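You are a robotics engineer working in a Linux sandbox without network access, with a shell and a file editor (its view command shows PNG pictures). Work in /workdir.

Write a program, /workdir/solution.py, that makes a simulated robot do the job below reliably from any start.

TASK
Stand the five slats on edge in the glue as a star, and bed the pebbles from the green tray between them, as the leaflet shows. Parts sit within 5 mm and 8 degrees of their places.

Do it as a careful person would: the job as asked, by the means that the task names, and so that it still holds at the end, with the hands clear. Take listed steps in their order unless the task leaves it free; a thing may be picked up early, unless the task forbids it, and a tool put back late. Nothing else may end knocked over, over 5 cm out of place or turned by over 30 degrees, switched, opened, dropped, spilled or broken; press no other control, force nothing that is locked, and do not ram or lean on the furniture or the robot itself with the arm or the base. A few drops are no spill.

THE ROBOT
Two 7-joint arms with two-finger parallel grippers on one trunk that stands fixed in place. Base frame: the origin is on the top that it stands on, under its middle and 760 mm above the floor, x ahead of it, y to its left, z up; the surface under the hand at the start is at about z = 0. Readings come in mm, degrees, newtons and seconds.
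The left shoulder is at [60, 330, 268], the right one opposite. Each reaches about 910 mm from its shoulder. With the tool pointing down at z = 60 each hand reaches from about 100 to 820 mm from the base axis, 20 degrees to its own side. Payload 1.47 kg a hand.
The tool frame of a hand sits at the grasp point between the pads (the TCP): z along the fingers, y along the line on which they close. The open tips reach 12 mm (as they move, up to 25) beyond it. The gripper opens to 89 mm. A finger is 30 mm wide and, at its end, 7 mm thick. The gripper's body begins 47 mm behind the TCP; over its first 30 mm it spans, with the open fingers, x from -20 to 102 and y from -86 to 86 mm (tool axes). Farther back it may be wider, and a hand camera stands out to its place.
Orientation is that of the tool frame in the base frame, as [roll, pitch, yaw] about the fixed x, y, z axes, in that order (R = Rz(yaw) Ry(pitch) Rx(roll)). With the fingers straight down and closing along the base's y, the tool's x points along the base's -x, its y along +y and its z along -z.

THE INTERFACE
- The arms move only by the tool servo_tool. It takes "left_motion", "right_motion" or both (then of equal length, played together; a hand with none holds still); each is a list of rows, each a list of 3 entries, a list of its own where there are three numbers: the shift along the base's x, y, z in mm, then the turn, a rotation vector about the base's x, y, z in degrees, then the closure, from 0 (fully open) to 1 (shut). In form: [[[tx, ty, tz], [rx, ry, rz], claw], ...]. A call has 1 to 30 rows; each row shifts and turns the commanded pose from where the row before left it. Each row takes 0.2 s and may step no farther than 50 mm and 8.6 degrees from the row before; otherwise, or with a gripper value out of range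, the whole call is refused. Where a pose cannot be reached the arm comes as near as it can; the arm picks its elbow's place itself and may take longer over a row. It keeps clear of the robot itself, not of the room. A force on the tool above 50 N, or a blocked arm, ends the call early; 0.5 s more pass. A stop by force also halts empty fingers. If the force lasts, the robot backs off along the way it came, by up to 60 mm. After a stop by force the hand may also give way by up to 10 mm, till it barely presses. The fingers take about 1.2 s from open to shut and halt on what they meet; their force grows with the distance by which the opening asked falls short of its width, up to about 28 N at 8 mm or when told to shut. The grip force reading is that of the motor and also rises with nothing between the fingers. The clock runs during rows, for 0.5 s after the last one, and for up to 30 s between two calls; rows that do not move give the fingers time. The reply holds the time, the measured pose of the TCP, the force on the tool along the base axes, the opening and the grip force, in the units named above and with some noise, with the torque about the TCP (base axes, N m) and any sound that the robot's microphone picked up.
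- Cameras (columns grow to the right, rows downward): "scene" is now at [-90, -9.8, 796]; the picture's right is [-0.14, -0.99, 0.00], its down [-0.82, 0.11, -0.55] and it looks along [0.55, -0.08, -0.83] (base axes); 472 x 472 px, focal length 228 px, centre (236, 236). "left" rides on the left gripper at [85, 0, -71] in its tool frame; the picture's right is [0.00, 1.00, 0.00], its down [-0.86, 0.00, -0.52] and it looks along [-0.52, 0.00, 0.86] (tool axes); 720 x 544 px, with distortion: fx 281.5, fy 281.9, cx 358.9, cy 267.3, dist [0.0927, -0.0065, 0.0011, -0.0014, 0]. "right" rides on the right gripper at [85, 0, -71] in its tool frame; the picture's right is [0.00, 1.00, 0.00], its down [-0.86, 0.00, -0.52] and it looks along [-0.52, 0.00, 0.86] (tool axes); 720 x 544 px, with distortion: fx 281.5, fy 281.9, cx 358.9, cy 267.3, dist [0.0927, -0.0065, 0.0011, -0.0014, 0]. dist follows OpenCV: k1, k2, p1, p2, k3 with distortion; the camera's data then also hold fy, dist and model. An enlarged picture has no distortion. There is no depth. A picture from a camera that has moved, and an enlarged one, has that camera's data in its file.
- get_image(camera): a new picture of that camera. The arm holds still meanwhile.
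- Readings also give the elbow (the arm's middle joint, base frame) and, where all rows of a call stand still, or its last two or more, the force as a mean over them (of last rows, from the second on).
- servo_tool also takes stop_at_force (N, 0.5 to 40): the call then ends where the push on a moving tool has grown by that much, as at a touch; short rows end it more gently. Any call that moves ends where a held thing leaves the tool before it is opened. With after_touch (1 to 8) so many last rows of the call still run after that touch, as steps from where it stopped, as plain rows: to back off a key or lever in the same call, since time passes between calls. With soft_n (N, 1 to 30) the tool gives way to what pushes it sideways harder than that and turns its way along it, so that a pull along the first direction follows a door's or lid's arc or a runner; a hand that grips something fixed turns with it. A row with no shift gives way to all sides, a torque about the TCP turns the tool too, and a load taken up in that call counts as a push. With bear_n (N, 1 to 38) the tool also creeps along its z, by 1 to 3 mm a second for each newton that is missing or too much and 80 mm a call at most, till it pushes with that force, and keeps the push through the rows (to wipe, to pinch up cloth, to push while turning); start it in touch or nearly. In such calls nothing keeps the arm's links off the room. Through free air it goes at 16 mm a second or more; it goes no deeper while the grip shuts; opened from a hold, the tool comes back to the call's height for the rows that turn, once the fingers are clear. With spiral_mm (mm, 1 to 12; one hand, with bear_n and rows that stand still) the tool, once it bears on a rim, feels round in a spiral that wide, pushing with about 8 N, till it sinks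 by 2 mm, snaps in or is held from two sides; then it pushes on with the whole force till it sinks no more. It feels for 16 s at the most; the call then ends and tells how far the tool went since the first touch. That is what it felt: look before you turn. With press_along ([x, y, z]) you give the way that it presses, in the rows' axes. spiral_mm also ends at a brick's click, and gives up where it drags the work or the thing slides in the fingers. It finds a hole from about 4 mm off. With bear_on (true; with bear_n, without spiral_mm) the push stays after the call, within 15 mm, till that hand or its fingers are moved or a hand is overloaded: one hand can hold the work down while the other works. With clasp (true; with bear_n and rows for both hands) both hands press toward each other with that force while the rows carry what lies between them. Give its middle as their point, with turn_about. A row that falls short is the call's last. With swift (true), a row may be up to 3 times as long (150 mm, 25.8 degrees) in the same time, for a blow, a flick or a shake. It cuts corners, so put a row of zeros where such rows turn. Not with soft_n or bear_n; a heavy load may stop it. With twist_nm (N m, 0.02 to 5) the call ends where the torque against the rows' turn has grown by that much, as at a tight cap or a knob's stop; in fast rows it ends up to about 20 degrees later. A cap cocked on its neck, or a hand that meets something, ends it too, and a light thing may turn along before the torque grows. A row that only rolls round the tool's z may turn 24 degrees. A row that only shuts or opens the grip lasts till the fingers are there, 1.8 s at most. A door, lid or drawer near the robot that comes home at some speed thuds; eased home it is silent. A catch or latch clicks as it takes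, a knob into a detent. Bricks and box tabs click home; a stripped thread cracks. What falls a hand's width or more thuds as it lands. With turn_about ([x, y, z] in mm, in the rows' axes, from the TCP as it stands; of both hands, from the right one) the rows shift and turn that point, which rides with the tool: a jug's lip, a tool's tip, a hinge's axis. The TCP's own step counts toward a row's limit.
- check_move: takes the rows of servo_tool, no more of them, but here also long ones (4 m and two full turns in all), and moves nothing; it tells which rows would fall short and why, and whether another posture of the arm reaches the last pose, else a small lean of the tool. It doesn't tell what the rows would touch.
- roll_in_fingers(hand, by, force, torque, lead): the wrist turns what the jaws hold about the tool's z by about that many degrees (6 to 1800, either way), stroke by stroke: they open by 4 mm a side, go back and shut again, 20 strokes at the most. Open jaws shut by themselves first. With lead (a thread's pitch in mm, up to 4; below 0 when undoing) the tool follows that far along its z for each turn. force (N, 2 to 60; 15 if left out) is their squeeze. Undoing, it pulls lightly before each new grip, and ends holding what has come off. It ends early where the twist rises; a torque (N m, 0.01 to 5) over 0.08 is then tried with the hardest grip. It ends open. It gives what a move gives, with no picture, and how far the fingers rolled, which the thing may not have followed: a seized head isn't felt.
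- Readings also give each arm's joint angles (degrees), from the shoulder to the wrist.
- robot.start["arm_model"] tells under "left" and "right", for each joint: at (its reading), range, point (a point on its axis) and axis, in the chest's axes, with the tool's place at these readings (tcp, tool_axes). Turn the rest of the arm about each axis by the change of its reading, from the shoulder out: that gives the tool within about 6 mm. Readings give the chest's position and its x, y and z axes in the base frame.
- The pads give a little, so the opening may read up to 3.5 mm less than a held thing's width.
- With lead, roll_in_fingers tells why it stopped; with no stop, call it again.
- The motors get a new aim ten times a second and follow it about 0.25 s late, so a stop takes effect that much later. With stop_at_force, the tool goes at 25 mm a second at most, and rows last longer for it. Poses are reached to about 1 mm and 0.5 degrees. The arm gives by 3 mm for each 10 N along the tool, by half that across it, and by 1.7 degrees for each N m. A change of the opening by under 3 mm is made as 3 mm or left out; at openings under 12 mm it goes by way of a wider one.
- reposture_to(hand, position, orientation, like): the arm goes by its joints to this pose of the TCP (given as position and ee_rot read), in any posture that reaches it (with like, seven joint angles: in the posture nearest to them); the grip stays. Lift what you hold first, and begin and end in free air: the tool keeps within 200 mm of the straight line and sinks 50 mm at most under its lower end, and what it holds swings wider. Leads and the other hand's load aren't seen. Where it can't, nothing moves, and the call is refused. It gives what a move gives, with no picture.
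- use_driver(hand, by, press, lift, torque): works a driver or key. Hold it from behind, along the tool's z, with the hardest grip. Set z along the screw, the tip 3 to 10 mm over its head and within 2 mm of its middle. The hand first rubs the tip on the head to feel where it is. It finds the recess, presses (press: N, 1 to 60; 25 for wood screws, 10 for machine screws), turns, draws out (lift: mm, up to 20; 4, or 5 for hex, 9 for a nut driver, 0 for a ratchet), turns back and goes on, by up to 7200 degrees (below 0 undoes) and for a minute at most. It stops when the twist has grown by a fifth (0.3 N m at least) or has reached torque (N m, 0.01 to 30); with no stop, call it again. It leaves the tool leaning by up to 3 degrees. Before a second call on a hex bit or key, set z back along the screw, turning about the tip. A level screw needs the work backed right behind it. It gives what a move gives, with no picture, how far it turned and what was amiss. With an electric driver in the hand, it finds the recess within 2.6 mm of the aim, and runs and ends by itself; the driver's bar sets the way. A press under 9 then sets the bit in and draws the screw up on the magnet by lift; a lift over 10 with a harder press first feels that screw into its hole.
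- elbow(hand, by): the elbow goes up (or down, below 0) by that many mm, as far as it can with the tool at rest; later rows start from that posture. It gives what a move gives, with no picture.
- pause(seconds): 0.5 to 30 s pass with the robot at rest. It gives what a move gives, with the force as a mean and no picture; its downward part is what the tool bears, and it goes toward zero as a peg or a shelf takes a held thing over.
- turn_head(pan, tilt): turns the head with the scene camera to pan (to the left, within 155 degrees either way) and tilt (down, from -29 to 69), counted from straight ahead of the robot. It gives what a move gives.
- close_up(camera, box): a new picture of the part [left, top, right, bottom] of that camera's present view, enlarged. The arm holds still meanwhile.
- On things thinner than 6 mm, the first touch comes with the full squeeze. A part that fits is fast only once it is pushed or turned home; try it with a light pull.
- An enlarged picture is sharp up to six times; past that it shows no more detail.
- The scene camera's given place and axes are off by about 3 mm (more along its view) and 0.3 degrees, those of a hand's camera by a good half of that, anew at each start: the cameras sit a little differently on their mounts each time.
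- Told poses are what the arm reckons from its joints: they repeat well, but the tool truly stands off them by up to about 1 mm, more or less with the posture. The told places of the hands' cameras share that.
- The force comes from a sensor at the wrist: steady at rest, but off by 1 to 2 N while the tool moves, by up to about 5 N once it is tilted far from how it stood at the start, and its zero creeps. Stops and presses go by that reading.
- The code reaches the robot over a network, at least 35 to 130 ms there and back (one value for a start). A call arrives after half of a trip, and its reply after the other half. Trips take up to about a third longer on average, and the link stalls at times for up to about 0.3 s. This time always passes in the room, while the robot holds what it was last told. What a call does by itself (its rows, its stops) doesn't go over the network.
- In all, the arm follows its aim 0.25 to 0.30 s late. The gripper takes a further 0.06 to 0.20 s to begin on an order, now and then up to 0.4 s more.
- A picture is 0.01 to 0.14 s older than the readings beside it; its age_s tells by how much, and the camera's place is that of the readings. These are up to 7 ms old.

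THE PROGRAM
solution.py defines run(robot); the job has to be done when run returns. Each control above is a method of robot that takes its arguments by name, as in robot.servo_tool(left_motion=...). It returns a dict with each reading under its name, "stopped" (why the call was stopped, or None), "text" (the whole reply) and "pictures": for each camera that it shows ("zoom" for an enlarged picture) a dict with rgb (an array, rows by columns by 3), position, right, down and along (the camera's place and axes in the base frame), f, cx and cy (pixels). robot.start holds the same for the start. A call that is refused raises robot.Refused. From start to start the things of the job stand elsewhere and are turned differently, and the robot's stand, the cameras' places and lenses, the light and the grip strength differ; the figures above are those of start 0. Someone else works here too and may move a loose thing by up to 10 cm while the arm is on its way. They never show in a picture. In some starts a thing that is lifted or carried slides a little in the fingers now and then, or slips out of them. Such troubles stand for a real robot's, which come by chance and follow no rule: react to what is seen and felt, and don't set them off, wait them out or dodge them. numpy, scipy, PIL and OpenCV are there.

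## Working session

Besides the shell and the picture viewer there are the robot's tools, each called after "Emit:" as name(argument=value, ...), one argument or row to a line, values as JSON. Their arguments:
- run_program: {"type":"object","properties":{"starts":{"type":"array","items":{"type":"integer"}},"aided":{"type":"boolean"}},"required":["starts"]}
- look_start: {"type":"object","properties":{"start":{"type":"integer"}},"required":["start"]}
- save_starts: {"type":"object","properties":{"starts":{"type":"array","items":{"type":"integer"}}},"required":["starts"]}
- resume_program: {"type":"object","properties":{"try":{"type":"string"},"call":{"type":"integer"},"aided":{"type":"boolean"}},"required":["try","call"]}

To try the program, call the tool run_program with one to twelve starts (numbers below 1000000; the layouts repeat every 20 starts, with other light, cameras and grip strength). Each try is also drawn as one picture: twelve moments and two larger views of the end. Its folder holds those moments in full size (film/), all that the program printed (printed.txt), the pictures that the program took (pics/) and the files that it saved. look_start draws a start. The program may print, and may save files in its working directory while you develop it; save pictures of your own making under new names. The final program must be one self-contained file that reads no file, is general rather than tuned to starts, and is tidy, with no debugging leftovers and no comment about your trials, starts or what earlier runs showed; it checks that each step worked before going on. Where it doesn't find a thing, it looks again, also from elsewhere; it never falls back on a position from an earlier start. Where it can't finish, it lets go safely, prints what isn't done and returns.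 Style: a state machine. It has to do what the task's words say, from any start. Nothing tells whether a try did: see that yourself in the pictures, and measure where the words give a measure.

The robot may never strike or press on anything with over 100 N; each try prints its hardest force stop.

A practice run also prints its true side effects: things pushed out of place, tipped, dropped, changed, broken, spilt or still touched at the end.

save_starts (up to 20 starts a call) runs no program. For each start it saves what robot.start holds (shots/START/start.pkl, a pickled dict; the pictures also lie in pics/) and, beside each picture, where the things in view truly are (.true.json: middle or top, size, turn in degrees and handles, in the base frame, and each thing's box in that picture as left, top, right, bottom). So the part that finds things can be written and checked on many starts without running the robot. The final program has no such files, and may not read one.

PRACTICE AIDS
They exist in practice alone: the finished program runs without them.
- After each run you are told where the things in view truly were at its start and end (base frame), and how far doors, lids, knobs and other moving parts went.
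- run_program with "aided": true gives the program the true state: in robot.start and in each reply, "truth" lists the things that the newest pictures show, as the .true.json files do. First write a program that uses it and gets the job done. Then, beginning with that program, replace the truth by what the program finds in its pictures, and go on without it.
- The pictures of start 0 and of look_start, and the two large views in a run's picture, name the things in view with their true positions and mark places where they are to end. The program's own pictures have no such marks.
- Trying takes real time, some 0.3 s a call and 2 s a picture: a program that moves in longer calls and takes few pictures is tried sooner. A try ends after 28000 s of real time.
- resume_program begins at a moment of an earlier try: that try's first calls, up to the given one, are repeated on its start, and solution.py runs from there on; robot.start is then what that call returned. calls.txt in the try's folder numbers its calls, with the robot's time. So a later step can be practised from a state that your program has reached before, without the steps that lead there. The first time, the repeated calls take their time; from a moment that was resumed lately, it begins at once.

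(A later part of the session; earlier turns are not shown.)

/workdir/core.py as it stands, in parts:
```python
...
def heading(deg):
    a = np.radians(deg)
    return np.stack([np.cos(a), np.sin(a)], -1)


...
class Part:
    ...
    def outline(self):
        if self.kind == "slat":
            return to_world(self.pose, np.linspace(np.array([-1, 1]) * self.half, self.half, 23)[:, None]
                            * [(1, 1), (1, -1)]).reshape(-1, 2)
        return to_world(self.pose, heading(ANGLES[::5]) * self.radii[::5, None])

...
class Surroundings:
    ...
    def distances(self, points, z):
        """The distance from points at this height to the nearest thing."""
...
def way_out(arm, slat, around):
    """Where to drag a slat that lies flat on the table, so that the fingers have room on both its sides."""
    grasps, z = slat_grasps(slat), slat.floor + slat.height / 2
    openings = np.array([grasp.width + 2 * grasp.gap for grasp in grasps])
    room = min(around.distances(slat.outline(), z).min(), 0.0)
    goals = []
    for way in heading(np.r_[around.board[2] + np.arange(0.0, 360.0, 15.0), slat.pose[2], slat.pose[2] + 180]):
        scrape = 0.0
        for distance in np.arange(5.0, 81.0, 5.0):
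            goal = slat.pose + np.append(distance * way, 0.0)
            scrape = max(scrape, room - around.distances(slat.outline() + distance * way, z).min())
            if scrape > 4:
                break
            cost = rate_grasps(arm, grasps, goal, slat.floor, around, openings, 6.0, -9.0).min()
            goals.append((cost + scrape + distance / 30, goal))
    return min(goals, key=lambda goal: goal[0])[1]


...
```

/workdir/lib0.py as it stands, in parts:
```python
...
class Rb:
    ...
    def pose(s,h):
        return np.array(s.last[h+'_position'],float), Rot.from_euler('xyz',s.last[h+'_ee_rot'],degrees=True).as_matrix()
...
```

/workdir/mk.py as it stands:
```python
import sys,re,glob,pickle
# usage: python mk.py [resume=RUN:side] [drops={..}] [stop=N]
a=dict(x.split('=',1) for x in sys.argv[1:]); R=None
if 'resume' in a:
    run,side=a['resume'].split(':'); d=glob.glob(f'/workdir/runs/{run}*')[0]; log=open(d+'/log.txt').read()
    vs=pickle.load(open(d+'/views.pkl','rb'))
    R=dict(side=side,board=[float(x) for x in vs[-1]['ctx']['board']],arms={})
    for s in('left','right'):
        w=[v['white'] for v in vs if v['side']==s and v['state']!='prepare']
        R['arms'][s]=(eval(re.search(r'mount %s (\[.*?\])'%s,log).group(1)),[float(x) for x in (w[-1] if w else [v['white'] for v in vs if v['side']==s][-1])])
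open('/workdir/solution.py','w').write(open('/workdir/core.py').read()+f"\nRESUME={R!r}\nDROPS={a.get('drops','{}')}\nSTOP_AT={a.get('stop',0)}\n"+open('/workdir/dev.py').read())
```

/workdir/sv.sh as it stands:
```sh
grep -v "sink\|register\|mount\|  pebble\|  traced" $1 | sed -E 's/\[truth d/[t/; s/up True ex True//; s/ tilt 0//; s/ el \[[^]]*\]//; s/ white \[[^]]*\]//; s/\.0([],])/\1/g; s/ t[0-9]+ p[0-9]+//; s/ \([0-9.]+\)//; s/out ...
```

```bash
cd /workdir && python - <<'EOF'
s=open('core.py').read()
def rep(a,b,n=1):
    global s
    assert s.count(a)==n,(s.count(a),a)
    s=s.replace(a,b)
rep('''    room = min(around.distances(slat.outline(), z).min(), 0.0)
''','''    room = np.minimum(around.distances(slat.outline(), z), 0.0)
''')
rep('''            scrape = max(scrape, room - around.distances(slat.outline() + distance * way, z).min())
''','''            scrape = max(scrape, (room - around.distances(slat.outline() + distance * way, z)).max())
''')
rep('''            goals.append((cost + scrape + distance / 30, goal))
    return min(goals, key=lambda goal: goal[0])[1]
''','''            sideways = abs(way @ heading(slat.pose[2] + 90))
            goals.append((cost + 2 * scrape + distance / 40 * (1 + 3 * sideways), goal))
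    return min(goals, key=lambda goal: goal[0])[1]
''')
rep('''            if scrape > 4:
                break
''','''            if scrape > 5:
                break
''')
open('core.py','w').write(s)
EOF
sh sv.sh runs/027_start53/log.txt | sed -E 's/ j \[[^]]*\]//' | grep -v "carry\|recover" | head -12; python mk.py 'drops={"flip":1}' stop=4
```

```text
5 review board [357.29, -44.88, 1.67] n 3
10 find slat [363.1, 63.9, 80.4] 8.0 True of 1 [t [-0.1, -0.9] z 19.0 dyaw -0]
10 plan slat grasp [-32, 0, 0] w 8.0 10.0 6.0 cost 2.7 to [0, 0, 90] shift [0, 0] room 3.2
18 pick [358, 32.9, 76.2, 80.7, 0.1, -0.1] op 8.0 [363.3, 64.4, 80.3]
22 set_down [358.2, -77.5, 63.9, 91.9, 0, 0] op 8.0 
!! SET_DOWN: the slat part came to rest 20 mm above the glue
30 set_down [231, -79.9, 75.5, 91.9, 0.1, 0] op 12.0 
32 review board [358.33, -45.3, 1.72] n 4
36 find slat [229.8, -48.6, 92.2] 0.0 True of 1 [t [0.2, -0.4] z 11.0 dyaw -0]
36 plan slat grasp [0, 0, 0] w 8.0 10.0 6.0 cost 0.0 to [-50.1, -37.6, 38] shift [-1.8, -1.1] room 28.3
44 pick [229.3, -48.3, 76.8, 92.4, -0.4, 0.3] op 8.0 [229.8, -48.3, 92.3]
52 set_down [306.9, -86, 76.3, 40, 0.2, -0.3] op 12.0 
```

Emit:
run_program(
  starts=[64],
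  aided=true,
)

```text
start 64: the program ran to its end; ended at 1346 s after 714 calls; force stops 0; side effects: none; picture: runs/028_start64/film.png
truly, at the start (base frame, mm): painted slat middle [312.0, 267.0, 19.0], turned -83.0 degrees; painted slat middle [317.0, 227.0, 19.0], turned -83.0 degrees; painted slat middle [321.0, 187.0, 19.0], turned -83.0 degrees; painted slat middle [326.0, 147.0, 19.0], turned -83.0 degrees; painted slat middle [331.0, 108.0, 19.0], turned -83.0 degrees; oval pebble middle [504.0, -254.0, 13.0], turned -5.0 degrees; oval pebble middle [450.0, -403.0, 13.0], turned 4.0 degrees; oval pebble middle [509.0, -402.0, 12.0], turned -11.0 degrees; oval pebble middle [395.0, -302.0, 12.0], turned -10.0 degrees; oval pebble middle [509.0, -349.0, 12.0], turned -10.0 degrees; oval pebble middle [396.0, -201.0, 12.0], turned 4.0 degrees; oval pebble middle [508.0, -202.0, 12.0], turned -23.0 degrees; oval pebble middle [393.0, -253.0, 12.0], turned -20.0 degrees; oval pebble middle [396.0, -403.0, 12.0], turned -15.0 degrees; oval pebble middle [449.0, -303.0, 12.0], turned 12.0 degrees; oval pebble middle [448.0, -253.0, 12.0], turned 16.0 degrees
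truly, at the end (base frame, mm): painted slat middle [298.0, -85.0, 19.0], turned -50.0 degrees; painted slat middle [402.0, -82.0, 19.0], turned -127.0 degrees; painted slat middle [296.0, -8.0, 19.0], turned -126.0 degrees; painted slat middle [400.0, -6.0, 19.0], turned -50.0 degrees; painted slat middle [350.0, -46.0, 19.0], turned 2.0 degrees; oval pebble middle [191.0, 223.0, 12.0], turned 14.0 degrees; oval pebble middle [393.0, -44.0, 17.0], turned 1.0 degrees; oval pebble middle [275.0, -66.0, 17.0], turned -108.0 degrees; oval pebble middle [424.0, -24.0, 17.0], turned -109.0 degrees; oval pebble middle [273.0, -27.0, 17.0], turned -68.0 degrees; oval pebble middle [232.0, 274.0, 8.0], turned 46.0 degrees; oval pebble middle [508.0, -202.0, 12.0], turned -23.0 degrees; oval pebble middle [393.0, -253.0, 12.0], turned -20.0 degrees; oval pebble middle [396.0, -403.0, 12.0], turned -15.0 degrees; oval pebble middle [449.0, -303.0, 12.0], turned 12.0 degrees; oval pebble middle [448.0, -253.0, 12.0], turned 16.0 degrees
truly, parts that move: blower dial turns from 0 (shut) to 100 (open) degrees: 0 at the start, 0 to 0 on the way, 0 at the end
PICK: the red part does not show where it was
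FIND: no red part is to be found
FIND: no red part is to be found
FIND: no tan part is to be found
FIND: no tan part is to be found
```

```bash
cd /workdir; sh sv.sh runs/028_start64/log.txt | sed -E 's/ j \[[^]]*\]//' | sed -n '/PRETEND/,$p' | grep "find \|PRET\|!!\|review" | awk '/review/{if($4!=l)print; l=$4; next}1' | cut -c1-110 | grep -v "review"| head -60; grep " review" runs/028_start64/log.txt | awk '{printf "%s:%s ",$1,$7}'; sed -n '/PRETEND/,$p' runs/028_start64/log.txt | sed -n 5,16p | cut -c1-150
```

```text
   PRETEND FLIPPED
148 find red [503.5, -252.8, -5.5] 4.0 False of 14 [t [0.5, -1.2] z 13.0 dyaw 0]
181 find red [182, 68.9, 32] 0.0 True of 14 [t [-0, -0.9] z 12.0 dyaw -173 tilt 85]
208 find red [188, 58.3, 165.4] 0.0 False of 14 [t [0, -1.3] z 9.0 dyaw -2 tilt 176]
241 find red [186.7, 77.9, -179.9] 0.0 False of 14 [t [0.3, -0.9] z 9.0 dyaw -2 tilt 176]
276 find red [182.3, 60.8, 176] 0.0 True of 14 [t [0.7, 0.2] z 12.0 dyaw -175 tilt 85]
!! PICK: the red part does not show where it was
286 find red [182.1, 60.7, 176] 0.0 True of 14 [t [0.9, 0.3] z 12.0 dyaw -175 tilt 85]
321 find red [449.9, -401.8, 4.3] 4.0 True of 13 [t [0.1, -1.2] z 13.0 dyaw -0]
344 find red [449.6, -360.9, 3.8] 4.0 True of 13 [t [0.4, -1.1] z 13.0 dyaw 0]
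!! FIND: no red part is to be found
!! FIND: no red part is to be found
   PRETEND FLIPPED
409 find tan [396.5, -200.4, 4.6] 4.0 False of 14 [t [-0.5, -0.6] z 12.0 dyaw -1]
442 find tan [168, 59, 132] 0.0 True of 14 [t [-0, -0] z 8.0 dyaw -180 tilt 177]
472 find tan [395.5, -301.8, -10.1] 4.0 True of 13 [t [-0.5, -0.2] z 12.0 dyaw 0]
   PRETEND FLIPPED
499 find tan [509.3, -349.4, -9.8] 4.0 False of 12 [t [-0.3, 0.4] z 12.0 dyaw -0]
533 find tan [179.2, 46, 92] 0.0 True of 12 [t [0.8, -0] z 8.0 dyaw -180 tilt 177]
558 find tan [182.1, 34.1, -167.6] 0.0 True of 12 [t [0.9, -0.1] z 8.0 dyaw -0]
   PRETEND FLIPPED
588 find tan [509.2, -402.1, -10.5] 4.0 False of 11 [t [-0.2, 0.1] z 12.0 dyaw -1]
622 find tan [175.6, 54.7, 154] 0.0 True of 11 [t [0.4, 0.3] z 8.0 dyaw 179 tilt 177]
646 find tan [174.7, 114.5, 23.5] 0.0 True of 11 [t [-0.7, -0.5] z 8.0 dyaw -1]
!! FIND: no tan part is to be found
!! FIND: no tan part is to be found
22:[357.69, 44:[357.58, 68:[358.34, 91:[358.13, 114:[358.02, 137:[358.09, 177:[358.26, 204:[348.4, 237:[348.57, 271:[348.29, 281:[348.35, 305:[348.33, 339:[348.39, 364:[348.33, 384:[348.21, 404:[348.26, 438:[348.23, 462:[348.16, 494:[348.21, 528:[348.15, 553:[348.06, 579:[348.85, 617:[349.02, 641:[348.83, 667:[348.94, 693:[349.0, 714:[349.11,       sink to 47.8 False z 47.2 off [-0.0, 0.2, 0.1] F [0.0, 0.2, 0.5] op 37.4
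      sink to 33.8 False z 33.5 off [0.2, 0.2, -0.4] F [0.1, -0.3, 0.6] op 37.4
156 t276 p40 pick (0.2) [503.3, -253.1, 76.3, 94.1, 0.2, 0.1] op 27.3 j [28.0, 11.0, -18.0, 132.0, 5.0, 38.0, 92.0] el [159.0, -296.0, 547.0] [503.5, 
158 t283 p40 carry (0.0) [191.2, 60.9, 76.2, 270.1, -0.1, -0.1] op 27.3 j [55.0, 4.0, 16.0, 140.0, -2.0, 36.0, -17.0] el [90.0, -262.0, 556.0] 
      sink to 32.8 False z 32.0 off [-0.2, -0.0, 0.1] F [-0.1, -0.1, 0.5] op 27.3
      sink to 26.8 True z 29.8 off [-0.5, -0.2, 0.1] F [0.2, 0.1, 1.6] op 27.3
175 t319 p40 tip_over (0.2) [190.4, 39.1, 75.9, 269.8, 0.3, -0.3] op 30.8 j [78.0, 1.0, -8.0, 145.0, 1.0, 34.0, -20.0] el [78.0, -277.0, 560.0] 
177 t323 p41 review (3.9) board [358.26, -45.25, 1.37] white [208.0, 192.0, 187.0] n 5
      pebble red ([183.5, 67.7, 39.7], True, False, 0.11) [truth d [-1.5, 0.3] z 12.0 dyaw 179 tilt 85]
      traced red [182.0, 68.9, 32.0] fit 0.99 r 9.2 14.5 [truth d [-0.0, -0.9] z 12.0 dyaw -173 tilt 85]
181 t332 p43 find (1.7) red [182.0, 68.9, 32.0] 0.0 True of 14 [truth d [-0.0, -0.9] z 12.0 dyaw -173 tilt 85]
181 t332 p43 plan (0.2) red grasp [0.1, -0.0, 270.0] w 28.8 4.5 4.0 cost 0.0 to TIP shift [190.7, 60.8, 0.0] room 49.3
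```

```bash
cd /workdir && ls && wc -l core.py dev.py mk.py && sed -n 1,330p core.py
```

```text
an1.py
an10.py
an11.py
an2.py
an3.py
an4.py
an5.py
an6.py
an7.py
an8.py
an9.py
core.py
dev.py
geo.py
lib0.py
mk.py
opt.py
pics
runs
shots
sm.sh
solution.py
start0
sv.sh
t1.py
t10.py
t11.py
t12.py
t13.py
t14.py
t2.py
t3.py
t4.py
t5.py
t6.py
t7.py
t8.py
t9.py
t_br.py
t_cand.py
t_fb.py
t_fb2.py
t_fb3.py
t_fb4.py
t_fb5.py
t_floor.py
t_gap.py
t_gap2.py
t_grey.py
t_miss.py
t_rack.py
t_stat.py
t_sway.py
t_v.py
t_wedge.py
tl.py
tmp
vis.py
 1484 core.py
  146 dev.py
   11 mk.py
 1641 total
"""Pebble star: stands five slats on edge in the glue and beds fourteen pebbles between them.

The left hand sets the slats, the right hand the pebbles, in the leaflet's order. Lengths are in
mm and angles in degrees. A plane pose is (x, y, yaw); a hand's pose is (x, y, z, yaw, tilt, roll).
"""
from dataclasses import dataclass, replace
from enum import Enum, auto

import cv2
import numpy as np
from scipy import ndimage
from scipy.spatial import ConvexHull
from scipy.spatial.transform import Rotation

# ---------------------------------------------------------------- the things

GLUE_Z, RACK_Z, TRAY_Z, TABLE_Z = 8.3, 8.0, 4.0, 0.0
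BOARD_EDGES = (95.0, 74.5, 96.7, 75.2)  # the glue's edges from the board's middle: +x, +y, -x, -y
SLAT_LENGTH, SLAT_THICKNESS, SLAT_HEIGHT = 110.0, 8.0, 21.3
TRAY_HALF, TRAY_WALL = np.array([89.0, 131.0]), 5.0
NO_RACK = np.array([[0.0, 0.0, 999.0]])  # an outline that is far from every point

ANGLES, RADIUS_STEP = np.arange(0.0, 360.0, 2.0), 0.05
RADII = np.arange(2.0, 22.0, RADIUS_STEP)
TINT_WEIGHTS = np.float32([1, 2.5, 2.5])
PEBBLE_HEIGHT = {"red": 18.0, "tan": 17.0, "black": 16.0, "grey": 15.0}
PEBBLE_COLOUR = {"red": (0.45, 0.25, 0.21), "tan": (0.70, 0.66, 0.53),
                 "black": (0.19, 0.19, 0.19), "grey": (0.41, 0.44, 0.46)}
PEBBLE_SHAPE = {  # the outline from above: harmonics of its radius
    "red": (12.96, 0, .95 + .48j, -.67j, .06 + .16j, .15 - .22j, .03 + .05j, .05 - .02j),
    "tan": (13.05, 0, 1.25 + .26j, -.42 + .04j, .03 - .06j, -.01 - .04j, .06 + .10j, -.02 + .03j),
    "black": (11.52, 0, 1.35 - .03j, -.36 + .37j, .20 + .09j, -.03 + .01j, -.01 - .04j, -.03 + .02j),
    "grey": (11.03, 0, .29 - .27j, .24 - .01j, .02 - .02j, -.08 - .01j, -.08 - .03j, -.03 + .05j)}

QUARTERS = ((1, 1), (-1, 1), (1, -1), (-1, -1))
LEAFLET = (  # its steps in order: the kind of part and its poses on the board
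    ("slat", [(0.0, 0.0, 90.0)]),
    ("slat", [(50.1 * a, 37.6 * b, 38.0 * a * b) for a, b in QUARTERS]),
    ("red", [(42.6, 0.0, 0.0), (-42.6, 0.0, 0.0)]),
    ("tan", [(75.2 * a, 19.8 * b, -90 - 20.0 * a * b) for a, b in QUARTERS]),
    ("black", [(20.3 * a, 42.6 * b, -90 - 14.5 * a * b) for a, b in QUARTERS]),
    ("grey", [(45.5 * a, 60.8 * b, -90 - 54.5 * a * b) for a, b in QUARTERS]))
SLAT_EASE = np.array([1.8, 1.1])  # the diagonals keep this much farther from the middle
GOOD, ALLOWED = (3.7, 5.0), (4.5, 7.0)  # how far a part may be off its place, and turned
MOST_SWAY = 2.5  # how far a slat's ends may stand sideways, into the pebbles' room
MOST_TRIES, MOST_TIPS = 8, 7  # for one place
MOST_PICKS, MOST_TROUBLES = 90, 30  # for the whole job

# ---------------------------------------------------------------- the robot

DOWN = np.diag([-1.0, 1.0, -1.0])
MOUNT = np.array([85.0, 0.0, -70.7])  # a hand's camera in the tool frame
MOUNT_AXES = np.array([[0, 1, 0], [-0.8563, 0, -0.5165], [-0.5165, 0, 0.8563]])
TIPS_IN_CAMERA = np.array([0.0, 18.46, 109.3])
FULL_OPENING, TIP_REACH, WRIST_LENGTH = 88.9, 25.3, 247.0
PAD_HALF, PLATE_HALF, PLATE_THICKNESS, BAR_HALF, BAR_THICKNESS = 15.0, 15.5, 7.0, 9.0, 13.3
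HAND_CORNERS = np.array([(x, y * s) for x, y in ((-102, 45), (20, 45), (9, 70), (-9, 70)) for s in (1, -1)], float)
BACK_LIMIT = 585.0  # the leaflet and the heater stand behind this x
CARRY_Z = 76.0
HANDOVER = (350.0, 0.0, 100.0)  # where the hands meet
RELEASE_GAP = 1.3
LOOK_YAW = 180.0
TIP_SPOT = (-165.0, 110.0)  # where pebbles are tipped over, from the board's middle
TIP_YAW, TIP_TILTS = 270.0, (-30.0, 75.0)  # how the hand leans to take one there, and to let it go


# ---------------------------------------------------------------- geometry

def heading(deg):
    a = np.radians(deg)
    return np.stack([np.cos(a), np.sin(a)], -1)


def turned(points, deg):
    p = np.asarray(points, float)
    c, s = np.cos(np.radians(deg)), np.sin(np.radians(deg))
    return np.stack([c * p[..., 0] - s * p[..., 1], s * p[..., 0] + c * p[..., 1]], -1)


def wrap(deg, period=360.0):
    return (deg + period / 2) % period - period / 2


def to_world(frame, points):
    return frame[..., :2] + turned(points, frame[..., 2])


def to_frame(frame, points):
    return turned(np.asarray(points) - frame[:2], -frame[2])


def compose(frame, pose):
    return np.append(to_world(frame, pose[:2]), frame[2] + pose[2])


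def relative(frame, pose):
    return np.append(to_frame(frame, pose[:2]), pose[2] - frame[2])


def apart(a, b):
    return float(np.hypot(a[0] - b[0], a[1] - b[1]))


def at_height(points, z):
    p = np.asarray(points, float)
    return np.concatenate([p, np.broadcast_to(z, p.shape[:-1])[..., None]], -1)


def grid(centre, half, step, yaw=0.0):
    a, b = (np.arange(-int(h / step), int(h / step) + 1) * step for h in half)
    return np.asarray(centre)[:2] + turned(np.stack(np.meshgrid(a, b, indexing="ij"), -1), yaw)


def box_distance(points, half):
    """Distance to a rectangle round the origin, below zero inside it."""
    d = np.abs(points) - half
    return np.linalg.norm(np.maximum(d, 0), axis=-1) + np.minimum(d.max(-1), 0)


def peak(values):
    """Where the values are highest along the last axis, between samples."""
    i = np.clip(np.argmax(values, -1), 1, values.shape[-1] - 2)[..., None]
    a, b, c = (np.take_along_axis(values, i + k, -1)[..., 0] for k in (-1, 0, 1))
    return i[..., 0] + np.clip((a - c) / np.minimum(2 * (a - 2 * b + c), -1e-9), -1, 1)


def radii_of(harmonics, angles=ANGLES):
    return np.real(np.exp(1j * np.radians(angles)[..., None] * np.arange(len(harmonics))) @ np.array(harmonics))


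OUTLINES = {kind: np.array([radii_of(shape, side * (ANGLES - ANGLES[:, None])) for side in (1, -1)])
            for kind, shape in PEBBLE_SHAPE.items()}  # by the side that is up, the turn and the angle
OVALS = np.array([radii_of(((long + short) / 2, 0, (long - short) / 2), ANGLES - ANGLES[:90, None])
                  for long in (11.0, 12.5, 14.0) for short in (8.0, 9.5, 11.0)])


@dataclass(eq=False)
class Part:
    kind: str
    pose: np.ndarray
    floor: float  # the height of what it rests on
    upright: bool = True  # a slat on edge, a pebble with its top side up
    exact: bool = False  # its turn has been measured
    fit: float = 1.0  # how well its outline showed in the picture, from 0 to 1
    traced: np.ndarray = None  # the radii of a pebble that does not lie flat; its yaw is along its length

    @property
    def half(self):
        return np.array([SLAT_LENGTH, SLAT_THICKNESS if self.upright else SLAT_HEIGHT]) / 2

    @property
    def height(self):
        if self.kind == "slat":
            return SLAT_HEIGHT if self.upright else SLAT_THICKNESS
        return PEBBLE_HEIGHT[self.kind] * (1.0 if self.traced is None else 1.45)

    @property
    def radii(self):
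        """A pebble's outline at ANGLES, in its own frame."""
        return OUTLINES[self.kind][0 if self.upright else 1, 0] if self.traced is None else self.traced

    def distance(self, points):
        p = to_frame(self.pose, points)
        if self.kind == "slat":
            return box_distance(p, self.half)
        angle = np.degrees(np.arctan2(p[..., 1], p[..., 0]))
        return np.linalg.norm(p, axis=-1) - self.radii[np.rint(angle / 2).astype(int) % len(ANGLES)]

    def outline(self):
        if self.kind == "slat":
            return to_world(self.pose, np.linspace(np.array([-1, 1]) * self.half, self.half, 23)[:, None]
                            * [(1, 1), (1, -1)]).reshape(-1, 2)
        return to_world(self.pose, heading(ANGLES[::5]) * self.radii[::5, None])

    def gap(self, other):
        """The distance between two parts, below zero where they overlap."""
        return min(self.distance(other.outline()).min(), self.distance(other.pose[:2]))

    def error(self, pose):
        """How far it is from this pose, and how far turned."""
        return apart(self.pose, pose), abs(wrap(self.pose[2] - pose[2], 180 if self.kind == "slat" else 360))


@dataclass(eq=False)
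class Place:
    step: int
    kind: str
    pose: np.ndarray  # on the board
    part: Part = None  # what lies there now
    tries: int = 0
    done: bool = False

    @property
    def ease(self):
        """The shift on the board that leaves more room for the fingers between the slats."""
        return np.sign(self.pose[:2]) * SLAT_EASE * (self.kind == "slat")

    def judge(self, board, parts):
        """Finds its part among these. Once pebbles lie round it, one that has passed has wider limits."""
        pose = compose(board, self.pose)
        near = [part for part in parts if part.kind == self.kind and apart(part.pose, pose) < 15]
        self.part = part = min(near, key=lambda part: apart(part.pose, pose), default=None)
        lenient = self.tries >= 3 or self.done and any(other.kind != "slat" for other in parts)
        self.done = (part is not None and part.exact
                     and all(np.less_equal(part.error(pose), ALLOWED if lenient else GOOD)))
        if self.done and self.kind == "slat":
            ends = to_frame(board, to_world(part.pose, part.half * [(1, 0), (-1, 0)]))
            sway = np.abs(to_frame(self.pose, ends - self.ease)[:, 1]).max()
            self.done = part.upright and (lenient or sway < MOST_SWAY)


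# ---------------------------------------------------------------- seeing

class View:
    """A picture, in units of the glue's white, and the camera that took it."""

    def __init__(self, picture, position, white):
        self.image = picture["rgb"].astype(np.float32) / np.float32(white)
        self.position = np.array(position, float)
        self.axes = np.array([picture[k] for k in ("right", "down", "along")], float)
        self.focal = np.array([picture["f"], picture.get("fy", picture["f"])], float)
        self.centre = np.array([picture["cx"], picture["cy"]], float)
        self.dist = picture.get("dist")

    def slopes(self, points):
        q = (np.asarray(points, float) - self.position) @ self.axes.T
        return q[..., :2] / np.maximum(q[..., 2:], 1.0)

    def pixels(self, points):
        x, y = np.moveaxis(self.slopes(points), -1, 0)
        if self.dist is not None:
            k1, k2, p1, p2, k3 = self.dist
            r = np.minimum(x * x + y * y, 4.0)
            g = 1 + k1 * r + k2 * r ** 2 + k3 * r ** 3
            x, y = (x * g + 2 * p1 * x * y + p2 * (r + 2 * x * x),
                    y * g + p1 * (r + 2 * y * y) + 2 * p2 * x * y)
        return np.stack([x, y], -1) * self.focal + self.centre

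    def at(self, pixels):
        uv = pixels.reshape(-1, pixels.shape[-2], 2).astype(np.float32)
        found = cv2.remap(self.image, uv, None, cv2.INTER_LINEAR, borderMode=cv2.BORDER_REPLICATE)
        return found.reshape(pixels.shape[:-1] + (3,))

    def colours(self, points):
        return self.at(self.pixels(points))

    def sees(self, points):
        """Which points lie in the picture, and not where the fingers may hide them."""
        uv, (x, y) = self.pixels(points), np.moveaxis(self.slopes(points), -1, 0)
        inside = ((uv >= 0) & (uv <= np.array(self.image.shape[1::-1]) - 1)).all(-1)
        return inside & (y < np.clip(0.6 * np.abs(x) - 0.25, 0.12, 0.7))


def tints(colours):
    """Brightness and two tints; a shadow changes the first and hardly the others."""
    r, g, b = np.moveaxis(np.asarray(colours, np.float32), -1, 0)
    level = (r + g + b) / 3 + 0.06
    return np.stack([np.log(level), (r - b) / level, (g - (r + b) / 2) / level], -1)


def brightness(colours):
    return np.log(colours.mean(-1) + 0.06)


def brown(colours):
    """1 on the rack's brown, 0 on other colours."""
    r, g, b = np.moveaxis(colours, -1, 0)
    return np.clip(np.minimum(0.6 * (r - g), g - b) / ((r + g + b) / 3 + 0.04) / 0.12 - 0.17, 0, 1)


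def paint(colours):
    """1 on the slats' paint, 0 on the rack and on light things."""
    return (1 - brown(colours)) * np.clip((0.45 - np.minimum(colours[..., 1], colours[..., 2] + 0.1)) / 0.15, 0, 1)


def glue_edge(inner, outer):
    """How much two neighbouring colours look like the glue's edge, from 0 to 1."""
    return np.tanh(np.maximum(brightness(inner) - brightness(outer), 0) / 0.15)


def slat_edge(inner, outer):
    """The same for a slat's edge: paint within, a lighter or brown ground without, or any sharp change."""
    darker = (np.sqrt(np.abs(outer.min(-1))) - np.sqrt(np.abs(inner.min(-1)))) / 0.25
    browner = np.minimum(paint(inner), brown(outer))
    change = np.linalg.norm((tints(inner) - tints(outer)) * TINT_WEIGHTS, axis=-1) / 0.5
    return 0.6 * np.tanh(np.maximum(darker, 1.5 * browner).clip(0)) + 0.4 * np.tanh(change)


def likeness(colours, kind):
    """1 where the colour is that of such a pebble, 0 where it is far from it."""
    spread = (0.45, 0.3, 0.14) if kind == "red" else (0.45, 0.12, 0.09)
    return np.exp(-(((tints(colours) - tints(PEBBLE_COLOUR[kind])) / spread) ** 2).sum(-1) ** 2)


def fingertips(view):
    """The middle between the open fingertips, in the camera's axes."""
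    offsets = np.linspace(-0.07, 0.07, 281)

    def edge(x, y, way):
        points = np.stack([x, y], -1)[:, None] + offsets[:, None] * np.array(way)
        shade = view.at(points * view.focal + view.centre).mean((0, 2))
        return np.interp(peak(ndimage.gaussian_filter1d(shade, 3, order=1)), np.arange(len(offsets)), offsets)

    tips = []
    for side in (-1, 1):
        x, y = side * 0.425, 0.168
        down = np.linspace(0.025, 0.08, 24)
        for _ in range(3):
            x -= side * edge(x - side * 0.3 * down, y + down, (-side, 0))
            y -= edge(x + side * np.linspace(0.028, 0.05, 12), np.full(12, y), (0, -1))
        tips.append((x, y))
    tips = np.array(tips)
    return np.append(tips.mean(0), 1.0) * 92.0 / (tips[1, 0] - tips[0, 0])


def box_edges(reaches, top, bottom, camera, counts):
    """Rows (x, y, normal x, normal y, inner z, outer z) round a box as this camera sees it."""
    rows = []
    for k, reach in enumerate(reaches):
        normal, along = heading(90.0 * k), heading(90.0 * k + 90)
        spread = np.linspace(-1, 1, counts[k % 2]) * (0.9 * reaches[(k + 1) % 4] - 1)
        outer = bottom if camera @ normal > reach else top
        rows += [(*(reach * normal + t * along), *normal, top, outer) for t in spread]
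    return np.array(rows)


def board_edges():
    return box_edges(BOARD_EDGES, GLUE_Z, GLUE_Z, np.zeros(2), (30, 36))
```

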